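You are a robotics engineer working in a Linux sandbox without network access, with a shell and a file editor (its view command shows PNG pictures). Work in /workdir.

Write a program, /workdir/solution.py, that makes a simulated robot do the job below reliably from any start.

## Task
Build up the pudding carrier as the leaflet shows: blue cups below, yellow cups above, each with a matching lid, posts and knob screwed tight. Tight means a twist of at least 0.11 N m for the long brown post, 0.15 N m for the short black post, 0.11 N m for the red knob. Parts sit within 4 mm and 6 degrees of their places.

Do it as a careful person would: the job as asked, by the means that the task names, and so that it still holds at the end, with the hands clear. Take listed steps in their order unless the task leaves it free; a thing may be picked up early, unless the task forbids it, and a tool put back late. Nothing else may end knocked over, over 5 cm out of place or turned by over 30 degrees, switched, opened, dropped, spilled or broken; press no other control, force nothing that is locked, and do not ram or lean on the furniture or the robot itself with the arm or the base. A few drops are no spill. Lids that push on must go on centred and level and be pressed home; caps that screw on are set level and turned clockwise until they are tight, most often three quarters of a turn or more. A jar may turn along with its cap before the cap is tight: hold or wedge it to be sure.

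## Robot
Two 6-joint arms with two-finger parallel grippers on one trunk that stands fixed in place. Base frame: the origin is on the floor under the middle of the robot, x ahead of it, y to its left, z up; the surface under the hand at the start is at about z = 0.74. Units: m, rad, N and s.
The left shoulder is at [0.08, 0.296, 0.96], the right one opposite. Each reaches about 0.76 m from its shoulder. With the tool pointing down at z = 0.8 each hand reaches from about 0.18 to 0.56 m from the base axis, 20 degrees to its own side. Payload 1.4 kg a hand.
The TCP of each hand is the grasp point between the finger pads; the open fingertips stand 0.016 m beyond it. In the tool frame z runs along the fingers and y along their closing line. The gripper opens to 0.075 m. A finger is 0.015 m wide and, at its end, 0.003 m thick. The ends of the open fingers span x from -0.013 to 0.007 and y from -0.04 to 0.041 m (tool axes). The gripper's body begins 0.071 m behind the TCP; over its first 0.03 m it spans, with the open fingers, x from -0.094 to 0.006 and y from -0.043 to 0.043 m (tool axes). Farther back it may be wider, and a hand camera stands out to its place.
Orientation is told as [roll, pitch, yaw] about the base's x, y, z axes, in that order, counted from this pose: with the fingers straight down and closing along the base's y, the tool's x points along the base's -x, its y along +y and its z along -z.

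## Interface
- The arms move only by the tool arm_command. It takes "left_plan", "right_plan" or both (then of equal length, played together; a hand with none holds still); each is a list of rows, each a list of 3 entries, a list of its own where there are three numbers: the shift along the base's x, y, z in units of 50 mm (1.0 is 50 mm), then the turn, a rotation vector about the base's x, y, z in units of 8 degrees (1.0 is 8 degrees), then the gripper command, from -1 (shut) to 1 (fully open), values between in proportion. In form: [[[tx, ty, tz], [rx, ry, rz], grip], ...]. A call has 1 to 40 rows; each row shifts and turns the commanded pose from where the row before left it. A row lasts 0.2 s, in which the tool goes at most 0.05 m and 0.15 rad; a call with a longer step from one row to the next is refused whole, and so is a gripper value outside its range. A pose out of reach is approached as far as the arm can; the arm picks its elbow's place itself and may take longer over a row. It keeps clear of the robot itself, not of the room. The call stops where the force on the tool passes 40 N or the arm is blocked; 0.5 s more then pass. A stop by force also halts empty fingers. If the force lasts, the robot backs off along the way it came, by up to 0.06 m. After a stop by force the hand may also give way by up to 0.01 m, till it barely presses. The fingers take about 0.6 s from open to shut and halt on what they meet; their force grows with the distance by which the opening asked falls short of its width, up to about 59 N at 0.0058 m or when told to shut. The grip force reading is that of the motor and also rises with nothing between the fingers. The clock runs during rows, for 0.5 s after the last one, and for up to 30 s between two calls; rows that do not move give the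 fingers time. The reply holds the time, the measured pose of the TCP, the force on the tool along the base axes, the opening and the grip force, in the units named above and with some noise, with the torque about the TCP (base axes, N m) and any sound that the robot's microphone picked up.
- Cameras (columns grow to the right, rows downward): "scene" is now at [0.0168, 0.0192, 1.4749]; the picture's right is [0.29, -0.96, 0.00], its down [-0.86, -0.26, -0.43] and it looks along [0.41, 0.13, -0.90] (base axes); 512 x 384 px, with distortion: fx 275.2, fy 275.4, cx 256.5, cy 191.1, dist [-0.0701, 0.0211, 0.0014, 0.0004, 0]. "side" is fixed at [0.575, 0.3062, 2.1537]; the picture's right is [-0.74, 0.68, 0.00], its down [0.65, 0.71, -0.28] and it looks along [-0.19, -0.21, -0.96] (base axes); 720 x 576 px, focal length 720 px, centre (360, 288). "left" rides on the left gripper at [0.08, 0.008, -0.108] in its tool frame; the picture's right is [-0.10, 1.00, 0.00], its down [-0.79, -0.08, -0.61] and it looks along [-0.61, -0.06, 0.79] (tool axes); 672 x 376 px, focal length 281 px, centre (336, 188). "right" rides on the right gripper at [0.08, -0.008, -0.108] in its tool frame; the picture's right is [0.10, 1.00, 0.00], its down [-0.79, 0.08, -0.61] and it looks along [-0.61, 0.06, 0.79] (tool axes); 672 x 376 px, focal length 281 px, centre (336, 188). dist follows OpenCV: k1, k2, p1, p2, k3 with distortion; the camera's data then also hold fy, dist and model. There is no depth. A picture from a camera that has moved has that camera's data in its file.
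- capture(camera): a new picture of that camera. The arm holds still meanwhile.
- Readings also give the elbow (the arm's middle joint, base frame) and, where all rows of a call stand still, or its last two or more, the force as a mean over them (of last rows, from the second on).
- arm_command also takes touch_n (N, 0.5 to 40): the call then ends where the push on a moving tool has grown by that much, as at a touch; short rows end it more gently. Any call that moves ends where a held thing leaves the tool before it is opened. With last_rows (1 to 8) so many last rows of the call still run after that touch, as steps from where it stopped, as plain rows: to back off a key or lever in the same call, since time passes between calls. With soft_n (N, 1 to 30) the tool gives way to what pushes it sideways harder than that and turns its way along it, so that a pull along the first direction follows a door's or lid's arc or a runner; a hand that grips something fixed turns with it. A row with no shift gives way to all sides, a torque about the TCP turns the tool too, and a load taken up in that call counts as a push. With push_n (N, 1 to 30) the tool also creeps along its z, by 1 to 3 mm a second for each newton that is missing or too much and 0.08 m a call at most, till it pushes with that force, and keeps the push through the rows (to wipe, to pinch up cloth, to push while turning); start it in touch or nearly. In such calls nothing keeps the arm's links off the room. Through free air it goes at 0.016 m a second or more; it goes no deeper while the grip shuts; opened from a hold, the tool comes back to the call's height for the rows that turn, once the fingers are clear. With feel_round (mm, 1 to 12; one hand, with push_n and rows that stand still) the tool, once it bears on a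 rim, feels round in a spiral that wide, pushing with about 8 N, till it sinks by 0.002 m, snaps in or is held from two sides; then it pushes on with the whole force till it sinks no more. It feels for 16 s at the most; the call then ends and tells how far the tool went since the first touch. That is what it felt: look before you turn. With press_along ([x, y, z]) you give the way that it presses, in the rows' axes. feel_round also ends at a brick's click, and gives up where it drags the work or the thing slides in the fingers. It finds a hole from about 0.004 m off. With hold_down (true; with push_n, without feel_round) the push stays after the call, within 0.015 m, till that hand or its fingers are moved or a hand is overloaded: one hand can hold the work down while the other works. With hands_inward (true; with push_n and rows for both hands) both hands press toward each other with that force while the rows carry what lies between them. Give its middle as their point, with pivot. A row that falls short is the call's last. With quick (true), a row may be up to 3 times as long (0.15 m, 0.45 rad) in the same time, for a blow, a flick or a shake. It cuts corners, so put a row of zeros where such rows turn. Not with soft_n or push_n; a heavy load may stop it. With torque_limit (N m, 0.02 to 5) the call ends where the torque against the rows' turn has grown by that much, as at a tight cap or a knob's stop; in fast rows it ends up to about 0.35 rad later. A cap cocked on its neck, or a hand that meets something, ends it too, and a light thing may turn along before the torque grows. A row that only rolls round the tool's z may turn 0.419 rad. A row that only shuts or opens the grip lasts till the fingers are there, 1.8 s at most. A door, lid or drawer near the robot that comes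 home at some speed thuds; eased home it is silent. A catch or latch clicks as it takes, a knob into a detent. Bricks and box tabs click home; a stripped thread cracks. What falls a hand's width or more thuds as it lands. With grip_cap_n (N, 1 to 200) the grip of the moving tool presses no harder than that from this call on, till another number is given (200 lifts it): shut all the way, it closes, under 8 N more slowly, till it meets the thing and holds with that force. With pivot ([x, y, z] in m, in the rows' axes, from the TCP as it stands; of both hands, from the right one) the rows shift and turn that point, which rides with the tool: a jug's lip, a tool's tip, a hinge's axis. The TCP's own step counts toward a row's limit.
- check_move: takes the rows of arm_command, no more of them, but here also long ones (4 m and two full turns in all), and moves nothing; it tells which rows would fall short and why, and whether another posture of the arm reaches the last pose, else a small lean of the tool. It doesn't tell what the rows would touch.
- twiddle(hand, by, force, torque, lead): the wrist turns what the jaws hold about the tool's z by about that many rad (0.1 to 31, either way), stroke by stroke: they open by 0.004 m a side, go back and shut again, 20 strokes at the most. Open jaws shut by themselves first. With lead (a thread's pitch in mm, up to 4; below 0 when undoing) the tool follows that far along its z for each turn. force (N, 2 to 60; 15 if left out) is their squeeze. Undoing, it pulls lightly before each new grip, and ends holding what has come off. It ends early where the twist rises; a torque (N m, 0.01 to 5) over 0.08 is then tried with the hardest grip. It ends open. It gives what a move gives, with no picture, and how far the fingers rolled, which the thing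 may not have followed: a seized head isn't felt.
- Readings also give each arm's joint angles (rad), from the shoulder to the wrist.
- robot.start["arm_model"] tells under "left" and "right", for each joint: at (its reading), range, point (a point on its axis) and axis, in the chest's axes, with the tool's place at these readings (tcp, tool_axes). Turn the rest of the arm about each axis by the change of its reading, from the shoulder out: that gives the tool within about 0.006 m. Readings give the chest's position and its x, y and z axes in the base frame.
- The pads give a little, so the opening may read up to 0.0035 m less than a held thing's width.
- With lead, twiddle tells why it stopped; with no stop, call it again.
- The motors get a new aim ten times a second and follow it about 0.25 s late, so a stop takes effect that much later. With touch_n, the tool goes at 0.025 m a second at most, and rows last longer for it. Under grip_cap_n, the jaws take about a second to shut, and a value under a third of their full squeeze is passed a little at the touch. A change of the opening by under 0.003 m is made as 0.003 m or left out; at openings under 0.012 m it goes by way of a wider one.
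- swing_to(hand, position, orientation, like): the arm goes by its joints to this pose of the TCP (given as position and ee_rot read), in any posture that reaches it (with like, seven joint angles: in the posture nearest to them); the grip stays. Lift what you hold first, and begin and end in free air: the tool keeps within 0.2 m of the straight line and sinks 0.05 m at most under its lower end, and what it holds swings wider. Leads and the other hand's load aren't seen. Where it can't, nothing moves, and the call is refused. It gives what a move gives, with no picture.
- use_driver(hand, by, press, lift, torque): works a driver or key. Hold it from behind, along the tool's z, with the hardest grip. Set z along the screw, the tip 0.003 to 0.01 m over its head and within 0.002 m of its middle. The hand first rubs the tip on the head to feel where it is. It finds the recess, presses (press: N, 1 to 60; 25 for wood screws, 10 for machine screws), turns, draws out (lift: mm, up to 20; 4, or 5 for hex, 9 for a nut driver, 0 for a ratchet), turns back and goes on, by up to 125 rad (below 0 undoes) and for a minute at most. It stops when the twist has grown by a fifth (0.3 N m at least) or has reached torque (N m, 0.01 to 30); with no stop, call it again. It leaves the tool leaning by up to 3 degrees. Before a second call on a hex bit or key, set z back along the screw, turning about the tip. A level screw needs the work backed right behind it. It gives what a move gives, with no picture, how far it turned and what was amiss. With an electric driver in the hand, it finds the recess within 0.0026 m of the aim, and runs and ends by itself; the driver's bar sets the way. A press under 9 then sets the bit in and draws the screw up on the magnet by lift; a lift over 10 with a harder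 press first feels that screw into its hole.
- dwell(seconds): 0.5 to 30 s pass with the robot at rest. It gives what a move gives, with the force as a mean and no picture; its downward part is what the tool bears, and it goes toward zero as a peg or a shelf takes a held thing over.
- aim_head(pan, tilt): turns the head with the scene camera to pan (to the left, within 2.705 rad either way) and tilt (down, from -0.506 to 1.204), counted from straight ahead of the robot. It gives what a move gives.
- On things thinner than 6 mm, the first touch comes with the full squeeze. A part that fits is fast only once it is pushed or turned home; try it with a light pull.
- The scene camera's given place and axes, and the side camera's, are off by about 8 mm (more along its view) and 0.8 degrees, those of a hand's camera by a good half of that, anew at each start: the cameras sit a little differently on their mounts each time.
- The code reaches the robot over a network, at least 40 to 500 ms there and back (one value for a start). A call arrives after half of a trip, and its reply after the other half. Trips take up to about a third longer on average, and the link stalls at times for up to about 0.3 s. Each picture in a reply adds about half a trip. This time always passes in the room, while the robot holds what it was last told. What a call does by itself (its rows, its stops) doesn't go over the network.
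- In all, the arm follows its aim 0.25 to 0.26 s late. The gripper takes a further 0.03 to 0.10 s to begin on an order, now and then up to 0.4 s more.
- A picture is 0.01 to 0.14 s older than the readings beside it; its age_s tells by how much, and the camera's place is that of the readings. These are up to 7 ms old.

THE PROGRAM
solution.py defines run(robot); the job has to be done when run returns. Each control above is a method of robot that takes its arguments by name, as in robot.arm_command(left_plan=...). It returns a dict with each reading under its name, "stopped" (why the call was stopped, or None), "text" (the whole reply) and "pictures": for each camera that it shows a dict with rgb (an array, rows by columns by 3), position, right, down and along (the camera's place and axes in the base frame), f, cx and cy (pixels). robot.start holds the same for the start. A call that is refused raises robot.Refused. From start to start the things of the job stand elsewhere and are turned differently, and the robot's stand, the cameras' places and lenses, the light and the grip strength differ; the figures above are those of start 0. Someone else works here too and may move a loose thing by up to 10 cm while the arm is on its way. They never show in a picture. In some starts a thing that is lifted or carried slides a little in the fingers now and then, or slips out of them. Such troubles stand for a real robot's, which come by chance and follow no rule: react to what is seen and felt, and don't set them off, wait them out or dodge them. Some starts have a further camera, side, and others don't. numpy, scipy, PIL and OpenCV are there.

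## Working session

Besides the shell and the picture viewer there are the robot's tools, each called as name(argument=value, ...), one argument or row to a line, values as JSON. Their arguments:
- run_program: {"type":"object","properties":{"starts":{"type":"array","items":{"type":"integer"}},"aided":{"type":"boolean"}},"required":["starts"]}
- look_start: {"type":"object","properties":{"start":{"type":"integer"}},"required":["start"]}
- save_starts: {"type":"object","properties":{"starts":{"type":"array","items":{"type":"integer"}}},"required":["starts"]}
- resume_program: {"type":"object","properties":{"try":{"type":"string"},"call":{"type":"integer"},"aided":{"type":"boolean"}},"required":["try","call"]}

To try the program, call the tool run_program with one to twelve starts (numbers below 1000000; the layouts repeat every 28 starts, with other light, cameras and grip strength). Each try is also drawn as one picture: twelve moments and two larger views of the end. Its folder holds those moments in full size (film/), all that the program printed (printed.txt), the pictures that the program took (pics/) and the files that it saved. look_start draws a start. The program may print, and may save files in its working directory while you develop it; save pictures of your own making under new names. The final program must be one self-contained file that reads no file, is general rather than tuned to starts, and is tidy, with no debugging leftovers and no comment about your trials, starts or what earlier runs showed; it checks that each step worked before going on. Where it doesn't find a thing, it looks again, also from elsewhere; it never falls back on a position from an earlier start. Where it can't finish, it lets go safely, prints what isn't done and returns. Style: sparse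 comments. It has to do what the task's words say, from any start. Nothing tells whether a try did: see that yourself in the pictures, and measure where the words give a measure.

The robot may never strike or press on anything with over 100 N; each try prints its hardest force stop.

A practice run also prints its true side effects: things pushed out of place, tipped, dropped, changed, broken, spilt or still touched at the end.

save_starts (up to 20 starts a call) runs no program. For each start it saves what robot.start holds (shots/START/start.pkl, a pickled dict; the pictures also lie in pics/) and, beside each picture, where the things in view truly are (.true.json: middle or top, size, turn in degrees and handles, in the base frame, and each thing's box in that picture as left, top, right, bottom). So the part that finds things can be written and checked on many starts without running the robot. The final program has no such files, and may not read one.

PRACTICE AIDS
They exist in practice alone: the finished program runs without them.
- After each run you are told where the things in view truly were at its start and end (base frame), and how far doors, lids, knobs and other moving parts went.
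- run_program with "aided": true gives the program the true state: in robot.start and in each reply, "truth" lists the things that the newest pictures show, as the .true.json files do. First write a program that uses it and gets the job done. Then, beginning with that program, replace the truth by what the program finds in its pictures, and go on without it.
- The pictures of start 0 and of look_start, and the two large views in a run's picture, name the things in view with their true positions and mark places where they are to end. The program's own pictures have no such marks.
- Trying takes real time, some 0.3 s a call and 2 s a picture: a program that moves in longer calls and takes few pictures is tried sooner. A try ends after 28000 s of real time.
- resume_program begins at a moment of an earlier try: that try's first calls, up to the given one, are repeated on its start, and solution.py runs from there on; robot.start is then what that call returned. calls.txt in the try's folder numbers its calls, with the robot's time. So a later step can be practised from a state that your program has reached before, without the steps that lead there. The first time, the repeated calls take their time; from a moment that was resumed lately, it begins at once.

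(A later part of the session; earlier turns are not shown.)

```bash
cd /workdir && wc -l src/*.py && cat src/kin.py src/geo.py src/parts.py
```

```text
    80 src/body.py
    34 src/dev.py
    26 src/devlog.py
    15 src/devstate.py
    34 src/devview.py
    28 src/exp0.py
   203 src/geo.py
   130 src/geo_old.py
   134 src/handle.py
   284 src/job.py
   188 src/kin.py
   124 src/look.py
   164 src/move.py
    54 src/parts.py
   385 src/plan.py
   128 src/screw.py
   176 src/see.py
    94 src/see0.py
   500 src/world.py
  2781 total
import contextlib
import itertools

import numpy as np
import cv2
from scipy.spatial.transform import Rotation

SIDE = {"left": 1.0, "right": -1.0}
UP = np.array([0.0, 0.0, 1.0])
TOOL_DOWN = np.diag([-1.0, 1.0, -1.0])
SHOULDER_Z, SHOULDER_OUT = 0.96, 0.02
UPPER_ARM, FOREARM, ELBOW_BEND, WRIST = 0.264, 0.2522, 0.2402, 0.074
TCP_OFFSET = np.array([0.044, 0.0, 0.1663])
Q_LOW = np.array([-2.5, -1.536, 0.2402, -1.536, -1.536, -2.059])
Q_HIGH = np.array([2.5, 2.059, 3.054, 1.536, 1.536, 2.059])


def other_than(hand):
    return "left" if hand == "right" else "right"


def unit(v):
    v = np.asarray(v, float)
    return v / np.maximum(np.linalg.norm(v, axis=-1, keepdims=True), 1e-12)


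def rot(axis, angle):
    angle = np.asarray(angle, float)
    c, s = np.cos(angle), np.sin(angle)
    i, j = (axis + 1) % 3, (axis + 2) % 3
    R = np.zeros(angle.shape + (3, 3))
    R[..., axis, axis] = 1
    R[..., i, i], R[..., j, j], R[..., j, i], R[..., i, j] = c, c, s, -s
    return R


def exp_rot(w):
    return cv2.Rodrigues(np.asarray(w, float))[0]


def log_rot(R):
    return Rotation.from_matrix(R).as_rotvec()


def pose(R=None, p=(0, 0, 0)):
    R = np.eye(3) if R is None else np.asarray(R)
    T = np.zeros(np.broadcast_shapes(R.shape[:-2], np.shape(p)[:-1]) + (4, 4))
    T[..., :3, :3], T[..., :3, 3], T[..., 3, 3] = R, p, 1
    return T


def inv(T):
    R = np.swapaxes(T[..., :3, :3], -1, -2)
    return pose(R, -np.einsum("...ij,...j->...i", R, T[..., :3, 3]))


def apply(T, X):
    return np.asarray(X) @ np.swapaxes(T[..., :3, :3], -1, -2) + (T[..., None, :3, 3] if T.ndim > 2 else T[:3, 3])


def shifted(T, d):
    T = T.copy()
    T[..., :3, 3] += d
    return T


def nudged(T, d):
    """T moved by the shift d[:3] and the turn d[3:], both in its own axes."""
    return T @ pose(exp_rot(d[3:]), d[:3])


def between(A, B):
    D = inv(A) @ B
    return np.r_[D[:3, 3], log_rot(D[:3, :3])]


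def adjoint(T):
    R = T[:3, :3]
    return np.block([[R, np.cross(T[:3, 3], R.T).T], [np.zeros((3, 3)), R]])


def rigid(columns, p):
    U, _, V = np.linalg.svd(np.transpose(columns))
    return pose(U @ V, p)


def chain(hand, q):
    """Joint points, joint axes and tool pose for joint angles q (..., 6)."""
    q = np.asarray(q, float)
    Z = rot(2, q[..., 0])
    out, across = Z[..., 0], Z[..., 1]

    def link(angle):
        return np.sin(angle)[..., None] * out + np.cos(angle)[..., None] * UP

    pitch = q[..., 1] + q[..., 2] + q[..., 3]
    root = np.array([0.06, 0.3 * SIDE[hand], SHOULDER_Z]) + 0 * out
    shoulder = root + SHOULDER_OUT * out
    elbow = shoulder + UPPER_ARM * link(q[..., 1])
    wrist = elbow + FOREARM * link(q[..., 1] + q[..., 2] - ELBOW_BEND)
    cross = wrist + WRIST * link(pitch)
    A = Z @ rot(1, pitch - np.pi)
    B = A @ rot(0, q[..., 4])
    R = B @ rot(2, q[..., 5]) @ TOOL_DOWN
    points = np.stack([root, shoulder, elbow, wrist, cross, cross], -2)
    axes = np.stack([Z[..., 2], across, across, across, A[..., 0], B[..., 2]], -2)
    return points, axes, pose(R, cross + R @ TCP_OFFSET)


def fk(hand, q):
    return chain(hand, q)[2]


def jacobian(hand, q):
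    points, axes, T = chain(hand, q)
    return np.swapaxes(np.concatenate([np.cross(axes, T[..., None, :3, 3] - points), axes], -1), -1, -2)


def ik(hand, T, error=0):
    """Joint readings for tool poses T and the least room (rad) to a joint limit; below 0 is out of reach."""
    R = T[..., :3, :3]
    cross = T[..., :3, 3] - R @ TCP_OFFSET - np.array([0.06, 0.3 * SIDE[hand], SHOULDER_Z])
    q1 = np.arctan2(cross[..., 1], cross[..., 0])
    M = rot(2, -q1) @ R @ TOOL_DOWN
    q5 = -np.arcsin(np.clip(M[..., 1, 2], -1, 1))
    pitch = np.arctan2(M[..., 0, 2], M[..., 2, 2]) + np.pi
    q6 = np.arctan2(M[..., 1, 0], M[..., 1, 1])
    r = np.hypot(cross[..., 0], cross[..., 1]) - SHOULDER_OUT - WRIST * np.sin(pitch)
    z = cross[..., 2] - WRIST * np.cos(pitch)
    c = (r * r + z * z - UPPER_ARM ** 2 - FOREARM ** 2) / (2 * UPPER_ARM * FOREARM)
    bend = np.arccos(np.clip(c, -1, 1))
    q2 = np.arctan2(r, z) - np.arctan2(FOREARM * np.sin(bend), UPPER_ARM + FOREARM * np.cos(bend))
    q = np.stack([q1, q2, bend + ELBOW_BEND, pitch - q2 - bend - ELBOW_BEND, q5, q6], -1) - error
    return q, room_of(q) - np.maximum(c - 1, 0)


def bend_of(q):
    return q[..., 2] - ELBOW_BEND


def drawn_in(q, bend):
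    """The readings q with the wrist drawn toward the shoulder till the elbow has at least that bend."""
    return q + np.maximum(bend - bend_of(q), 0)[..., None] * (0, -0.49, 1, -0.51, 0, 0)


def room_of(q):
    return np.minimum(q - Q_LOW, Q_HIGH - q).min(-1)


def within_limits(q, room):
    return np.clip(q, Q_LOW + room, Q_HIGH - room)


def read_pose(reply, hand):
    R = Rotation.from_euler("xyz", reply[hand + "_ee_rot"]).as_matrix() @ TOOL_DOWN
    return pose(R, reply[hand + "_position"])


def offset(A, B):
    """The shift and turn from pose A to pose B, in the room's axes."""
    return np.r_[(B - A)[:3, 3], log_rot(B[:3, :3] @ A[:3, :3].T)]


def read_joints(reply, hand):
    """The joint readings, which are coarse, refined by the tool's pose."""
    side, rounding = SIDE[hand], np.repeat([0.00005, 0.0003], 3)
    q = (np.delete(reply[hand + "_joint angles"], 2) - (0, 0, 0, 0, np.pi / 2, 0)) * (-side, 1, 1, 1, side, side)
    J = jacobian(hand, q) / rounding[:, None]
    return q + np.linalg.solve(J.T @ J + np.eye(6) / 0.0006 ** 2, J.T @ (offset(fk(hand, q), read_pose(reply, hand)) / rounding))


def line(A, B, count):
    turn = log_rot(B[:3, :3] @ A[:3, :3].T)
    return np.array([pose(exp_rot(turn * t) @ A[:3, :3], A[:3, 3] + (B - A)[:3, 3] * t) for t in np.linspace(0, 1, count)])


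def swung(T, point, angles):
    """T turned about the upright through a point."""
    return pose(None, point) @ pose(rot(2, angles)) @ shifted(T, -np.asarray(point))


def backed(T, distance):
    return T @ pose(None, (0, 0, -distance))


def tool_pose(p, yaw=0.0, tilt=0.0):
    """Fingers level; tilt above 0 points them toward the heading yaw, with the camera underneath."""
    return pose(rot(2, yaw) @ rot(1, -np.asarray(tilt, float)) @ TOOL_DOWN, p)
from kin import *
from scipy.spatial import ConvexHull
from scipy.spatial.distance import cdist

NOTHING, BLUE, YELLOW, WHITE, PUDDING, BROWN, BLACK, RED, STEEL, DARK = range(10)


def box(*spans):
    return np.array(list(itertools.product(*spans)), float)


class Shape:
    """Turned solids, each a centre and a profile of (r, z, paint) in mm that runs from below outward and up."""

    CELL, RIM = 0.0005, 0.06

    def __init__(self, *solids):
        rows, self.corners, self.solids = [], [], solids
        for (x, y), profile in solids:
            first = len(rows)
            for a, b in zip(profile, profile[1:]):
                rows.append([x, y, a[0], a[1], b[0], b[1], a[2]])
            self.corners += [(max(i - 1, first), i, 0) for i in range(first, len(rows)) if rows[i][2] > 0]
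            if rows[-1][4] > 0:
                self.corners.append((len(rows) - 1, len(rows) - 1, 1))
        rows = np.array(rows, float)
        self.centre, self.a, self.b = rows[:, :2] / 1000, rows[:, 2:4] / 1000, rows[:, 4:6] / 1000
        self.paint = rows[:, 6].astype(int)
        self.normal = unit((self.b - self.a)[:, ::-1] * [1, -1])
        self.height = self.a[:, 1].max()
        self.radius = self.a[:, 0].max()
        self.ledge = self.a[self.a[:, 0] == self.radius, 1].max()
        self.middle = np.array([0, 0, self.height / 2])
        self.reach = np.hypot(self.radius, self.height / 2)
        self.hull = box((-self.radius, self.radius), (-self.radius, self.radius), (0, self.height))
        self.fields = None

    def lowest(self, tilt):
        """Height of the lowest point over the origin when the axis leans by tilt."""
        return (self.a[:, 1] * np.cos(tilt) - self.a[:, 0] * abs(np.sin(tilt))).min()

    def distance(self, X):
        """Signed distance of points given in the shape's own frame."""
        if self.fields is None:
            self.fields = []
            for centre, profile in self.solids:
                outline = (np.array(profile)[:, :2] / 1000 + [0, self.RIM]) / self.CELL
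                solid = np.zeros((outline.max(0) + self.RIM / self.CELL).astype(int)[::-1], np.uint8)
                cv2.fillPoly(solid, [np.round(outline).astype(np.int32)], 1)
                outer, inner = (cv2.distanceTransform(m, cv2.DIST_L2, cv2.DIST_MASK_PRECISE) for m in (1 - solid, solid))
                self.fields.append((np.array(centre) / 1000, (outer - inner) * self.CELL))
        least = np.inf
        for (x, y), field in self.fields:
            r, z = np.hypot(X[..., 0] - x, X[..., 1] - y) / self.CELL, (X[..., 2] + self.RIM) / self.CELL
            i, j = np.clip(z + 0.5, 0, field.shape[0] - 1).astype(int), np.minimum(r + 0.5, field.shape[1] - 1).astype(int)
            least = np.minimum(least, field[i, j] + np.maximum(np.hypot(z - i, r - j) - 1, 0) * self.CELL * 0.7)
        return least

    def skin(self, step):
        """Points all over the surface."""
        out = []
        for centre, a, b in zip(self.centre, self.a, self.b):
            for r, z in np.linspace(a, b, int(np.linalg.norm(b - a) / step) + 1, endpoint=False):
                t = np.linspace(0, 2 * np.pi, int(2 * np.pi * r / step) + 1, endpoint=False)
                out.append(np.c_[centre[0] + r * np.cos(t), centre[1] + r * np.sin(t), z + 0 * t])
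        out = np.concatenate(out)
        return out[np.unique(np.round(out / (0.6 * step)), axis=0, return_index=True)[1]]

    def cast(self, eye, rays):
        """Depth and paint of the first hit of each ray, in the shape's own frame."""
        ox, oy = (eye[:2] - self.centre).T
        dx, dy, dz = rays[:, :1], rays[:, 1:2], rays[:, 2:]
        nr, nz = self.normal.T
        k0 = nr * self.a[:, 0] + nz * (self.a[:, 1] - eye[2])
        k1 = -nz * dz
        A = nr ** 2 * (dx * dx + dy * dy) - k1 * k1
        B = nr ** 2 * (ox * dx + oy * dy) - k0 * k1
        C = nr ** 2 * (ox * ox + oy * oy) - k0 * k0
        with np.errstate(all="ignore"):
            t = np.where(nr == 0, -k0 / k1, (-B - np.sign(nr) * np.sqrt(B * B - A * C)) / A)
            r, z = np.sqrt((ox + t * dx) ** 2 + (oy + t * dy) ** 2) - self.a[:, 0], eye[2] + t * dz - self.a[:, 1]
            run = self.b - self.a
            along = (r * run[:, 0] + z * run[:, 1]) / (run ** 2).sum(1)
            t = np.where((t > 0) & (along >= 0) & (along <= 1) & (np.abs(r * nr + z * nz) < 1e-5), t, np.inf)
        first = t.argmin(1)
        depth = t[np.arange(len(t)), first]
        return depth, np.where(np.isfinite(depth), self.paint[first], NOTHING)

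    def contours(self, eye, step):
        """Rows of point, tangent and place in the profile, on the outline and the borders between paints."""
        e = eye[:2] - self.centre
        rho, toward = np.linalg.norm(e, axis=1) + 1e-9, np.arctan2(e[:, 1], e[:, 0])
        nr, nz = self.normal.T
        lean = nz * (eye[2] - self.a[:, 1]) - nr * self.a[:, 0]
        out = []
        for i, j, end in self.corners:
            r, z = (self.b if end else self.a)[j]
            n = int(min(max(2 * np.pi * r / step, 12), 150))
            t = np.arange(n) * 2 * np.pi / n
            near, far = (nr[k] * rho[k] * np.cos(t) + lean[k] > 0 for k in (i, j))
            t = t[near | far if i == j or self.paint[i] != self.paint[j] else near != far] + toward[j]
            c, s, zero = np.cos(t), np.sin(t), 0 * t
            out.append([self.centre[j, 0] + r * c, self.centre[j, 1] + r * s, z + zero, -s, c, zero, j + 0.999 * end + zero])
        for j in np.flatnonzero(np.abs(lean) < np.abs(nr) * rho):
            run = self.b[j] - self.a[j]
            n = int(np.hypot(*run) / step + 0.7)
            along = (np.arange(n) + 0.5) / max(n, 1)
            (r, z), (dr, dz) = (self.a[j] + along[:, None] * run).T, unit(run)
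            for side in (-1, 1):
                t = toward[j] + side * np.arccos(-lean[j] / (nr[j] * rho[j])) + 0 * r
                c, s = np.cos(t), np.sin(t)
                out.append([self.centre[j, 0] + r * c, self.centre[j, 1] + r * s, z, dr * c, dr * s, dz + 0 * r, j + along])
        return np.concatenate(out, 1).T


class Block:
    """The convex hull of some points."""

    def __init__(self, points):
        self.points = np.array(points, float)
        self.planes = np.unique(ConvexHull(self.points).equations.round(5), axis=0).astype(np.float32)

    def cast(self, eye, rays):
        slope = rays.astype(np.float32) @ self.planes[:, :3].T
        with np.errstate(all="ignore"):
            t = -(self.planes[:, :3] @ eye + self.planes[:, 3]).astype(np.float32) / slope
        enter, leave = np.where(slope < 0, t, 0).max(-1), np.where(slope >= 0, t, np.inf).min(-1)
        return np.where((enter < leave) & (enter > 0), enter, np.inf)


def rod(a, b, radius):
    """Corners of an eight-sided rod from a to b."""
    across = np.linalg.svd([np.subtract(b, a)])[2][1:]
    t = np.arange(8) * np.pi / 4
    ring = 1.05 * radius * np.c_[np.cos(t), np.sin(t)] @ across
    return np.r_[ring + a, ring + b]


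def box_distance(X, low, high):
    d = np.maximum(low - X, X - high)
    return np.linalg.norm(np.maximum(d, 0), axis=-1) + np.minimum(d.max(-1), 0)


class Lens:
    def __init__(self, picture):
        self.f = np.array([picture["f"], picture.get("fy", picture["f"])])
        self.c = np.array([picture["cx"], picture["cy"]]) - 0.5
        self.dist = np.array(picture.get("dist", np.zeros(5)), float)
        self.size = np.array(picture["rgb"].shape[1::-1])
        self.grid = self.rays(np.stack(np.meshgrid(*map(np.arange, self.size)), -1)).astype(np.float32)

    def warp(self, p):
        k1, k2, p1, p2, k3 = self.dist
        x, y = p[..., 0], p[..., 1]
        r2 = np.minimum(x * x + y * y, 3)
        s = 1 + r2 * (k1 + r2 * (k2 + r2 * k3))
        return np.stack([x * s + 2 * p1 * x * y + p2 * (r2 + 2 * x * x), y * s + p1 * (r2 + 2 * y * y) + 2 * p2 * x * y], -1)

    def pixels(self, X):
        p = X[..., :2] / np.maximum(X[..., 2:], 1e-3)
        return (self.warp(p) if self.dist.any() else p) * self.f + self.c

    def rays(self, uv):
        p = seen = (np.asarray(uv, float) - self.c) / self.f
        for _ in range(6 if self.dist.any() else 0):
            p = p + seen - self.warp(p)
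        return np.concatenate([p, np.ones_like(p[..., :1])], -1)

    def inside(self, uv, margin=3):
        return ((uv >= margin) & (uv <= self.size - 1 - margin)).all(-1)

    def window(self, X, margin=1):
        """The rows and columns of the picture that hold the camera points X."""
        uv = self.pixels(X)
        low, high = (np.clip(c, 0, self.size).astype(int) for c in (uv.min(0) - margin, uv.max(0) + margin + 1))
        return slice(low[1], high[1]), slice(low[0], high[0])


def given_camera(picture):
    return rigid([picture["right"], picture["down"], picture["along"]], picture["position"])


def cast_all(items, rays):
    """Depth, paint and owner along camera rays; items are (shape, pose in the camera's frame)."""
    depth, paint, owner = np.full(len(rays), np.inf), np.zeros(len(rays), int), np.full(len(rays), -1)
    directions = unit(rays)
    for k, (shape, T) in enumerate(items):
        middle = T[:3, :3] @ shape.middle + T[:3, 3]
        ahead = directions @ middle
        near = np.flatnonzero((middle @ middle - ahead ** 2 < shape.reach ** 2) & (ahead > -shape.reach))
        if len(near):
            d, p = shape.cast(-T[:3, :3].T @ T[:3, 3], rays[near] @ T[:3, :3])
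            nearer = d < depth[near]
            near = near[nearer]
            depth[near], paint[near], owner[near] = d[nearer], p[nearer], k
    return depth, paint, owner


def sample(image, uv, how=cv2.INTER_LINEAR):
    uv = np.asarray(uv, np.float32)
    flat = uv.reshape(-1, uv.shape[-2], 2) if uv.ndim > 2 else uv[None]
    out = cv2.remap(image, flat[..., 0], flat[..., 1], how, borderMode=cv2.BORDER_REPLICATE)
    return out.reshape(uv.shape[:-1] + image.shape[2:])
from geo import *

TABLE, BOARD = 0.74, 0.754
RING_CENTRES = [53.9 * np.array([np.cos(a), np.sin(a)]) for a in np.radians([180, 60, -60])]


def turned(*runs):
    """A solid about the shape's axis, from runs of a paint followed by profile points."""
    return (0, 0), [(r, z, run[0]) for run in runs for r, z in run[1:]]


def rings(paint, z, height):
    return [(c, [(30.35, z, paint), (30.35, z + height, paint), (27.8, z + height, paint), (26, z, paint)]) for c in RING_CENTRES]


def cup(paint):
    return Shape(turned([paint, (0, 0), (22, 0), (24.7, 6), (27, 14), (27.4, 41), (26.7, 42), (24.7, 42), (24, 41)],
                        [PUDDING, (23.8, 33), (0, 33)]))


def lid(paint):
    return Shape(turned([paint, (0, 0), (18, 0), (22, 6), (27.4, 6), (27.4, 8.2), (5.7, 13), (5.7, 15.3), (7.9, 16.3), (7.9, 24.5), (6.4, 26), (0, 26)]))


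BASE = Shape(turned([NOTHING, (0, 0), (80, 0)], [BLUE, (80, 10.4), (88.5, 10.4), (88.5, 13)], [WHITE, (86.8, 13)],
                    [STEEL, (3, 13), (3, 23), (1.5, 25), (0, 25)]), *rings(BLUE, 13, 6.5))
TIER = Shape(turned([YELLOW, (0, 0), (88, 0), (88, 3)], [WHITE, (87.6, 3), (13, 3), (13, 20)], [NOTHING, (3.5, 20), (3.5, 5), (0, 5)]),
             *rings(YELLOW, 3, 6))
LONG_POST = Shape(turned([BROWN, (0, 0), (14, 0), (14, 5), (9, 11.7), (9, 46), (12.4, 50), (12.4, 72)], [STEEL, (3, 72), (3, 102), (1.5, 104), (0, 104)]))
SHORT_POST = Shape(turned([BLACK, (0, 0), (14, 0), (14, 5), (9, 12), (9, 38), (11, 42), (11, 64)], [STEEL, (3, 64), (3, 74), (1.5, 76), (0, 76)]))
KNOB = Shape(turned([RED, (0, 0), (12, 0), (12, 8), (17.6, 11.5), (17.7, 23), (16.3, 25.6), (0, 25.6)]))


class Kind:
    """leans: how its axis may lean (degrees) on a flat top; perches: how else it may be found, as across an edge;
    flops: leans from which it rights itself; bands: (low, high, width) in mm where it may be held, the best first;
    force: how hard; folds: its symmetry, 0 if round."""

    def __init__(self, name, shape, paint, count, weight, leans, perches, bands, force, folds=0, flops=()):
        self.name, self.shape, self.paint, self.count, self.weight = name, shape, paint, count, weight
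        self.leans, self.rests, self.releases = (np.radians([*leans, *more]) for more in ((), perches, flops))
        self.bands, self.force, self.folds = np.array(bands) / 1000, force, folds


KINDS = {kind.name: kind for kind in [
    Kind("base", BASE, WHITE, 1, 0, [0], [], [], 0, folds=3),
    Kind("tier", TIER, WHITE, 1, 2.6, [0], [], [(13, 17, 26)], 35, folds=3),
    Kind("long post", LONG_POST, BROWN, 1, 0.2, [0, 91], [78, 104], [(55, 67, 25), (19, 39, 18)], 25),
    Kind("short post", SHORT_POST, BLACK, 1, 0.2, [0, 93], [80, 108], [(47, 59, 22), (19, 31, 18)], 25),
    Kind("knob", KNOB, RED, 1, 0.1, [0, 63, 90], [180], [(14.5, 19.5, 35.5), (3, 5, 24)], 20),
    Kind("blue cup", cup(BLUE), BLUE, 3, 1.3, [0, 88], [27, 180], [(20, 38, 55)], 30),
    Kind("yellow cup", cup(YELLOW), YELLOW, 3, 1.3, [0, 88], [27, 180], [(20, 38, 55)], 30),
    Kind("blue lid", lid(BLUE), BLUE, 3, 0.1, [0], [36, 145], [(19, 23, 16), (6.5, 7.5, 55)], 15, flops=[35, 60]),
    Kind("yellow lid", lid(YELLOW), YELLOW, 3, 0.1, [0], [36, 145], [(19, 23, 16), (6.5, 7.5, 55)], 15, flops=[35, 60])]}
```

```bash
cd /workdir && cat src/body.py src/see.py
```

```text
from parts import *

# A finger in the tool frame (mm): z, the pad's back edge in x, the finger's thickness.
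FINGER = np.array([(16, -4, 2.4), (10, -9.9, 3.4), (2, -17.7, 4.6), (-6, -23.6, 5.8), (-10, -26.5, 6.4), (-18, -32.4, 9.3),
                   (-26, -38.3, 12.6), (-34, -44.2, 15.8), (-44, -60, 21), (-56, -98, 29)])
FINGER_FRONT, TOE = 7.0, 0.02
LINK_RADII = 0.05, 0.04, 0.042


def camera_mount(hand):
    s = SIDE[hand]
    return rigid([(-0.0975 * s, 0.9952, 0), (-0.7871, -0.0772 * s, -0.612), (-0.609, -0.0596 * s, 0.7909)],
                 (0.0798, 0.0077 * s, -0.1082 if s > 0 else -0.1071))


def finger_corners(rows, side):
    return np.array([(x, side * (TOE * (16 - z) + y), z) for z, back, thick in rows
                     for x, y in ((back, 0), (back, 0.7 * thick), (FINGER_FRONT, 0), (FINGER_FRONT, thick))]) / 1000


FINGER_BLOCKS = [(side, Block(finger_corners(FINGER[rows], side)))
                 for side in (-1, 1) for rows in ([0, 2, 4], [4, 7], [7, 8], [8, 9])]
HAND_BLOCKS = [Block(points / 1000) for points in (
    box((-100, 9), (-50, 50), (-88, -68)), box((-8, 9), (-50, 50), (-68, -53)), rod((-44, 0, -88), (-44, 0, -215), 31),
    box((-15, 75), (-10, 10), (-128, -116)), box((71, 101), (-22, 22), (-137, -106)))]


def hand_blocks(T, width):
    fingers = [(block, T @ pose(None, (0, side * width / 2, 0))) for side, block in FINGER_BLOCKS]
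    return fingers + [(block, T) for block in HAND_BLOCKS]


def finger_outline(width):
    """Points, tangents and inward directions along those edges of the fingers that their own camera sees."""
    z, back, thick = FINGER[:8].T
    lines = [(np.c_[back, 0 * z, z][:7], (1, 0, 0)), (np.c_[FINGER_FRONT + 0 * z, thick, z], (0, -1, 0)),
             (np.array([(5.5, 0.3, 16.1), (-2.5, 0, 16.1)]), (0, 0, -1))]
    out = []
    for side, (line, inward) in itertools.product((-1, 1), lines):
        line = (line / 1000 + np.outer(width / 2 + TOE * (0.016 - line[:, 2] / 1000), (0, 1, 0))) * (1, side, 1)
        for a, b in zip(line, line[1:]):
            out += [[a + (b - a) * t, unit(b - a), np.multiply(inward, (1, side, 1))] for t in (0.2, 0.4, 0.6, 0.8)]
    return np.swapaxes(out, 0, 1)


def hand_balls():
    """Rows of centre, radius and the finger that the ball moves with (0 for none), which fill the hand."""
    balls = []
    for z in (14.5, 9, 3, -4, -12, -21, -31, -42, -56):
        back, thick = (np.interp(-z, -FINGER[:, 0], FINGER[:, k]) for k in (1, 2))
        r = thick / 2 + 0.3
        for x in np.linspace(back + r, FINGER_FRONT - r, int((FINGER_FRONT - back) / max(7, 1.8 * r)) + 2):
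            balls += [(x, side * (TOE * (16 - z) + thick / 2), z, r, side) for side in (-1, 1)]
    balls += [(x, y, -69, 22, 0) for x in (-81, -57, -33, -10) for y in (-33, 0, 33)]
    balls += [(-44, 0, z, 34, 0) for z in (-105, -140, -175, -205)] + [(-84, 0, -97, 20, 0)]
    balls += [(x, 0, -122, 12, 0) for x in (5, 25, 45, 62)] + [(86, y, -121, 21, 0) for y in (-8, 8)]
    return np.array(balls) / (1000, 1000, 1000, 1000, 1)


HAND_BALLS = hand_balls()
LINK_STEPS = np.linspace(0, 1, 6)[:, None]


def link_ends(hand, q):
    points, axes, _ = chain(hand, q)
    return [points[..., k, :] for k in (1, 2, 3)] + [points[..., 4, :] + 0.03 * unit(points[..., 4, :] - points[..., 3, :])]


def link_balls(hand, q):
    ends = [p[..., None, :] for p in link_ends(hand, q)]
    centres = np.concatenate([a + (b - a) * LINK_STEPS for a, b in zip(ends, ends[1:])], -2)
    return centres, np.repeat(LINK_RADII, len(LINK_STEPS))


def gravity_torques(hand, q):
    points, axes, T = chain(hand, q)
    centres = np.r_[(points[1:4] + points[2:5]) / 2, [points[4] + 0.06 * T[:3, 2]]]
    weights = np.outer([1.4, 1.0, 0.5, 0.9], -9.81 * UP)
    carried = np.array([1, 2, 3, 5]) >= np.arange(6)[:, None]
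    return (np.einsum("jkc,jc->jk", np.cross(centres - points[:, None], weights), axes) * carried).sum(1)
from body import *


def soft(x):
    return 1 / (1 + np.exp(-np.clip(x, -30, 30)))


def paint_planes(rgb):
    """How well each pixel matches each paint, from 0 to 1."""
    log = np.log(cv2.GaussianBlur(rgb, (0, 0), 0.5) + 8)
    a, b, light = log[..., 0] - log[..., 1], log[..., 1] - log[..., 2], log.max(2)
    blue = soft(-(a + b + 0.1) / 0.07)
    grey, lit = soft((0.4 - a - b) / 0.07) * (1 - blue), soft((light - 4.15) / 0.1)
    yellowish, reddish = soft((0.3 + 0.25 * b - a) / 0.04), soft((0.42 * a - b) / 0.04)
    return {BLUE: blue, YELLOW: soft((b - 0.72) / 0.07) * yellowish, RED: soft((a - 0.55) / 0.06) * reddish,
            BROWN: soft((a - 0.55) / 0.04) * (1 - reddish) * (1 - yellowish),
            WHITE: soft((0.45 - a - b) / 0.05) * (1 - blue) * soft((light - 4.5) / 0.1),
            PUDDING: soft((0.75 - a - b) / 0.07) * (1 - blue) * lit,
            BLACK: grey * (1 - lit), STEEL: grey * lit, DARK: (5.6 - light) * 0.8}


class Edges:
    """Points X on a model's edges, with their pixels, normals, weights and the paints on either side."""

    def __init__(self, X, uv, normal, depth, weight, paints, tag=None):
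        self.X, self.uv, self.normal, self.depth, self.weight, self.paints, self.tag = X, uv, normal, depth, weight, paints, tag


class Fit:
    """A pose in the camera's frame with the information H and the pull g that the edges give about it."""

    def __init__(self, T, H, g, edges, miss):
        self.T, self.H, self.g, self.edges, self.miss = T, H, g, edges, miss
        hits = np.minimum(2 * edges.match, 1) * np.exp(-0.5 * (miss / 0.9) ** 2)
        self.count = edges.weight.sum()
        self.share = hits @ edges.weight / self.count


class View:
    def __init__(self, picture, lens):
        self.lens, self.rgb = lens, picture["rgb"].astype(np.float32)
        self.planes = paint_planes(self.rgb)
        self.cover = np.full(self.rgb.shape[:2], 9, np.float32)

    def add_cover(self, blocks, grow):
        """Notes the depth of the robot's own parts, given as (block, pose in the camera's frame), grown by some pixels."""
        depth = np.full(self.cover[::2, ::2].shape, 9, np.float32)
        for block, T in blocks:
            X = apply(T, block.points)
            if X[:, 2].max() > 0.02:
                window = tuple(slice(s.start // 2, (s.stop + 1) // 2) for s in self.lens.window(X))
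                rays = self.lens.grid[::2, ::2][window]
                if rays.size:
                    depth[window] = np.minimum(depth[window], block.cast(inv(T)[:3, 3], rays @ T[:3, :3].astype(np.float32)))
        depth = depth.repeat(2, 0).repeat(2, 1)[:self.cover.shape[0], :self.cover.shape[1]]
        self.cover = np.minimum(self.cover, cv2.erode(depth, cv2.getStructuringElement(cv2.MORPH_ELLIPSE, (2 * grow + 1,) * 2)))

    def free(self, uv, depth):
        return (sample(self.cover, uv, cv2.INTER_NEAREST) > depth) & self.lens.inside(uv, 1)

    def project(self, T, X, tangents):
        C = apply(T, X)
        uv = self.lens.pixels(C)
        run = self.lens.pixels(C + 1e-4 * tangents @ T[:3, :3].T) - uv
        weight = np.minimum(1, np.linalg.norm(run, axis=1) * C[:, 2] / (1e-4 * self.lens.f[0]))
        return uv, unit(run)[:, ::-1] * [1, -1], C[:, 2], weight

    def edges(self, shape, T, others=()):
        step = 3 * max(apply(T, shape.middle)[2], 0.08) / self.lens.f[0]
        rows = shape.contours(inv(T)[:3, 3], step)
        seen = self.project(T, rows[:, :3], rows[:, 3:6])
        keep = (seen[2] > 0.03) & self.lens.inside(seen[0]) & self.free(seen[0], seen[2])
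        rows, (uv, normal, depth, weight) = rows[keep], (a[keep] for a in seen)
        rays = self.lens.rays(np.r_[uv - 0.6 * normal, uv + 0.6 * normal])
        hit, paints, owner = (a.reshape(2, -1) for a in cast_all([(shape, T), *others], rays))
        plain = paints[0] == paints[1]
        keep = (hit.min(0) > depth - 0.004) & ((owner == 0) & (hit < depth + 0.008)).any(0)
        keep &= ~plain | (paints[0] != NOTHING) & (hit.max(0) > hit.min(0) + 0.005)
        weight = weight * np.where(plain | np.isin(paints, (NOTHING, STEEL, WHITE)).all(0), 0.4, 1)
        return Edges(rows[keep, :3], uv[keep], normal[keep], depth[keep], weight[keep], paints[:, keep], rows[keep, 6])

    def finger_edges(self, width, T):
        X, tangents, inward = finger_outline(width)
        uv, normal, depth, weight = self.project(T, X, tangents)
        normal *= -np.sign(((self.lens.pixels(apply(T, X + 1e-4 * inward)) - uv) * normal).sum(1))[:, None]
        return Edges(X, uv, normal, 0 * depth, weight, np.outer([DARK, NOTHING], np.ones(len(X), int)))

    def search(self, edges, span):
        """Finds for each point the edge in the picture that has the right paints, within span pixels."""
        steps = np.arange(-span - 3, span + 3.1, 0.5)
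        points = edges.uv[:, None] + steps[:, None] * edges.normal[:, None]
        level, plain = np.zeros(points.shape[:2], np.float32), edges.paints[0] == edges.paints[1]
        for paint in set(np.unique(edges.paints)) - {NOTHING} | {DARK}:
            sign = (edges.paints[0] == paint).astype(np.float32) - (edges.paints[1] == paint) + 2.5 * (plain & (paint == DARK))
            if sign.any():
                level[sign != 0] += sign[sign != 0, None] * sample(self.planes[paint], points[sign != 0])
        fall = cv2.filter2D(level, -1, np.array([[1, 1, 1, 0, -1, -1, -1]], np.float32) / 3) * self.free(points, edges.depth[:, None])
        fall[plain] = np.abs(fall[plain])
        best = ((fall + 0.05) * np.exp(-0.5 * (steps / (span + 0.5)) ** 2) * (np.abs(steps) <= span)).argmax(1)
        offset, fine = steps[best], np.arange(-2.5, 2.6, 0.5)
        for _ in range(2):
            strip = sample(self.rgb, edges.uv[:, None] + (offset[:, None] + fine)[..., None] * edges.normal[:, None])
            contrast = strip[:, 8] - strip[:, 2]
            slope = np.maximum(np.einsum("nsc,nc->ns", strip[:, 2:] - strip[:, :-2], unit(contrast)), 0)
            slope = slope ** 2 * np.exp(-0.5 * (fine[1:-1] / 1.3) ** 2)
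            offset = offset + slope @ fine[1:-1] / (slope.sum(1) + 1e-6)
        edges.found = edges.uv + offset[:, None] * edges.normal
        edges.match = np.clip((fall[np.arange(len(best)), best] - 0.1) / 0.3, 0, 1)
        edges.trust = np.maximum(edges.match, 0.3 * (span <= 2)) * np.clip(np.linalg.norm(contrast, axis=1) / 20, 0, 1)

    def misses(self, edges, T):
        C = apply(T, edges.X)
        g = edges.normal * self.lens.f / C[:, 2:]
        g = np.c_[g, -(g * C[:, :2]).sum(1) / C[:, 2]] @ T[:3, :3]
        return ((edges.found - self.lens.pixels(C)) * edges.normal).sum(1), np.c_[g, np.cross(edges.X, g)]

    def fit(self, outline, prior, spread, spans, T=None):
        """The likeliest pose of a model whose edges outline(T) gives, from a prior pose with covariance spread."""
        T = prior if T is None else T
        for span in spans:
            edges = outline(T)
            if edges.weight.sum() < 6:
                return None
            self.search(edges, span)
            for last in (False, False, True):
                miss, J = self.misses(edges, T)
                w = edges.trust * edges.weight / ((1 + (miss / (0.3 * span + 0.2)) ** 2) * (0.5 + span / 6)) ** 2
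                H, g = J.T @ (w[:, None] * J), J.T @ (w * miss)
                if not last:
                    T = nudged(prior, spread @ np.linalg.solve(np.eye(6) + H @ spread, g + H @ between(prior, T)))
        return Fit(T, H, g, edges, miss)

    def render(self, shape, T, others=(), margin=0, stride=1):
        """The window round a thing, the paints that show of it there, and where nothing else is expected."""
        window = tuple(slice(s.start, s.stop, stride) for s in self.lens.window(apply(T, shape.hull), margin))
        rays = self.lens.grid[window]
        depth, paint, owner = (a.reshape(rays.shape[:2]) for a in cast_all([(shape, T), *others], rays.reshape(-1, 3)))
        own = (owner == 0) & (depth < self.cover[window])
        return window, paint * own, (owner < 0) & (self.cover[window] > 8)

    def likeness(self, kind, T, others):
        """The share of a thing's pixels that have its paints, less the same paint spilling round it."""
        pixels = self.lens.f[0] * kind.shape.radius / max(apply(T, kind.shape.middle)[2], 0.05)
        window, paint, empty = self.render(kind.shape, T, others, 8, int(pixels / 14) + 1)
        if (paint > 0).sum() < 12:
            return 0.0
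        paints = [p for p in np.unique(paint) if p not in (NOTHING, STEEL)] or [kind.paint]
        weights = np.array([min((paint == p).sum(), 30) + 1 for p in paints])
        shares = [self.planes[p][window][paint == p].sum() / max((paint == p).sum(), 1) for p in paints]
        match = np.exp(np.log(np.add(shares, 0.01)) @ weights / weights.sum())
        near, far = (cv2.dilate((paint > 0).astype(np.uint8), np.ones((k, k))) > 0 for k in (3, 9))
        band = far & ~near & empty
        spill, paper = (self.planes[p][window][band].sum() / (band.sum() + 10) for p in (kind.paint, WHITE))
        return match - 0.7 * spill - 3 * max(paper - 0.55, 0)

    def slide(self, shape, T, span, planes=None):
        """Shifts a thing in the picture by up to span pixels to where its paints fit best; gives pose and score."""
        middle = apply(T, shape.middle)
        stride = int(self.lens.f[0] * shape.reach / max(middle[2], 0.05) / 18) + 1
        uv = self.lens.pixels(apply(T, shape.hull))
        low, high = np.maximum(uv.min(0) - 2 * stride, -span), np.minimum(uv.max(0) + 2 * stride, self.lens.size + span)
        if (high < low + 3 * stride).any():
            return T, 0.0
        n = int(np.ceil(span / stride))
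        grid = np.stack(np.meshgrid(*(np.arange(a - n * stride, b + n * stride, stride) for a, b in zip(low, high))), -1)
        inner = grid[n:-n, n:-n]
        paint = cast_all([(shape, T)], self.lens.rays(inner.reshape(-1, 2)))[1].reshape(inner.shape[:2])
        free, score, total = self.free(grid, middle[2]), np.zeros((2 * n + 1,) * 2), 1e-9
        for p in set(np.unique(paint)) - {NOTHING, STEEL}:
            weight = 0.3 if p in (WHITE, PUDDING) else 1
            seen = (sample((planes or self.planes)[p], grid) - 0.4) * free
            score += weight * cv2.matchTemplate(seen, cv2.GaussianBlur((paint == p).astype(np.float32), (0, 0), 0.8), cv2.TM_CCORR)
            total += weight * (paint == p).sum()
        y, x = np.unravel_index(score.argmax(), score.shape)
        target = self.lens.rays(self.lens.pixels(middle) + stride * np.array([x - n, y - n]))
        return pose(exp_rot(np.cross(unit(middle), unit(target)))) @ T, score.max() * (stride * middle[2] / self.lens.f[0]) ** 2
```

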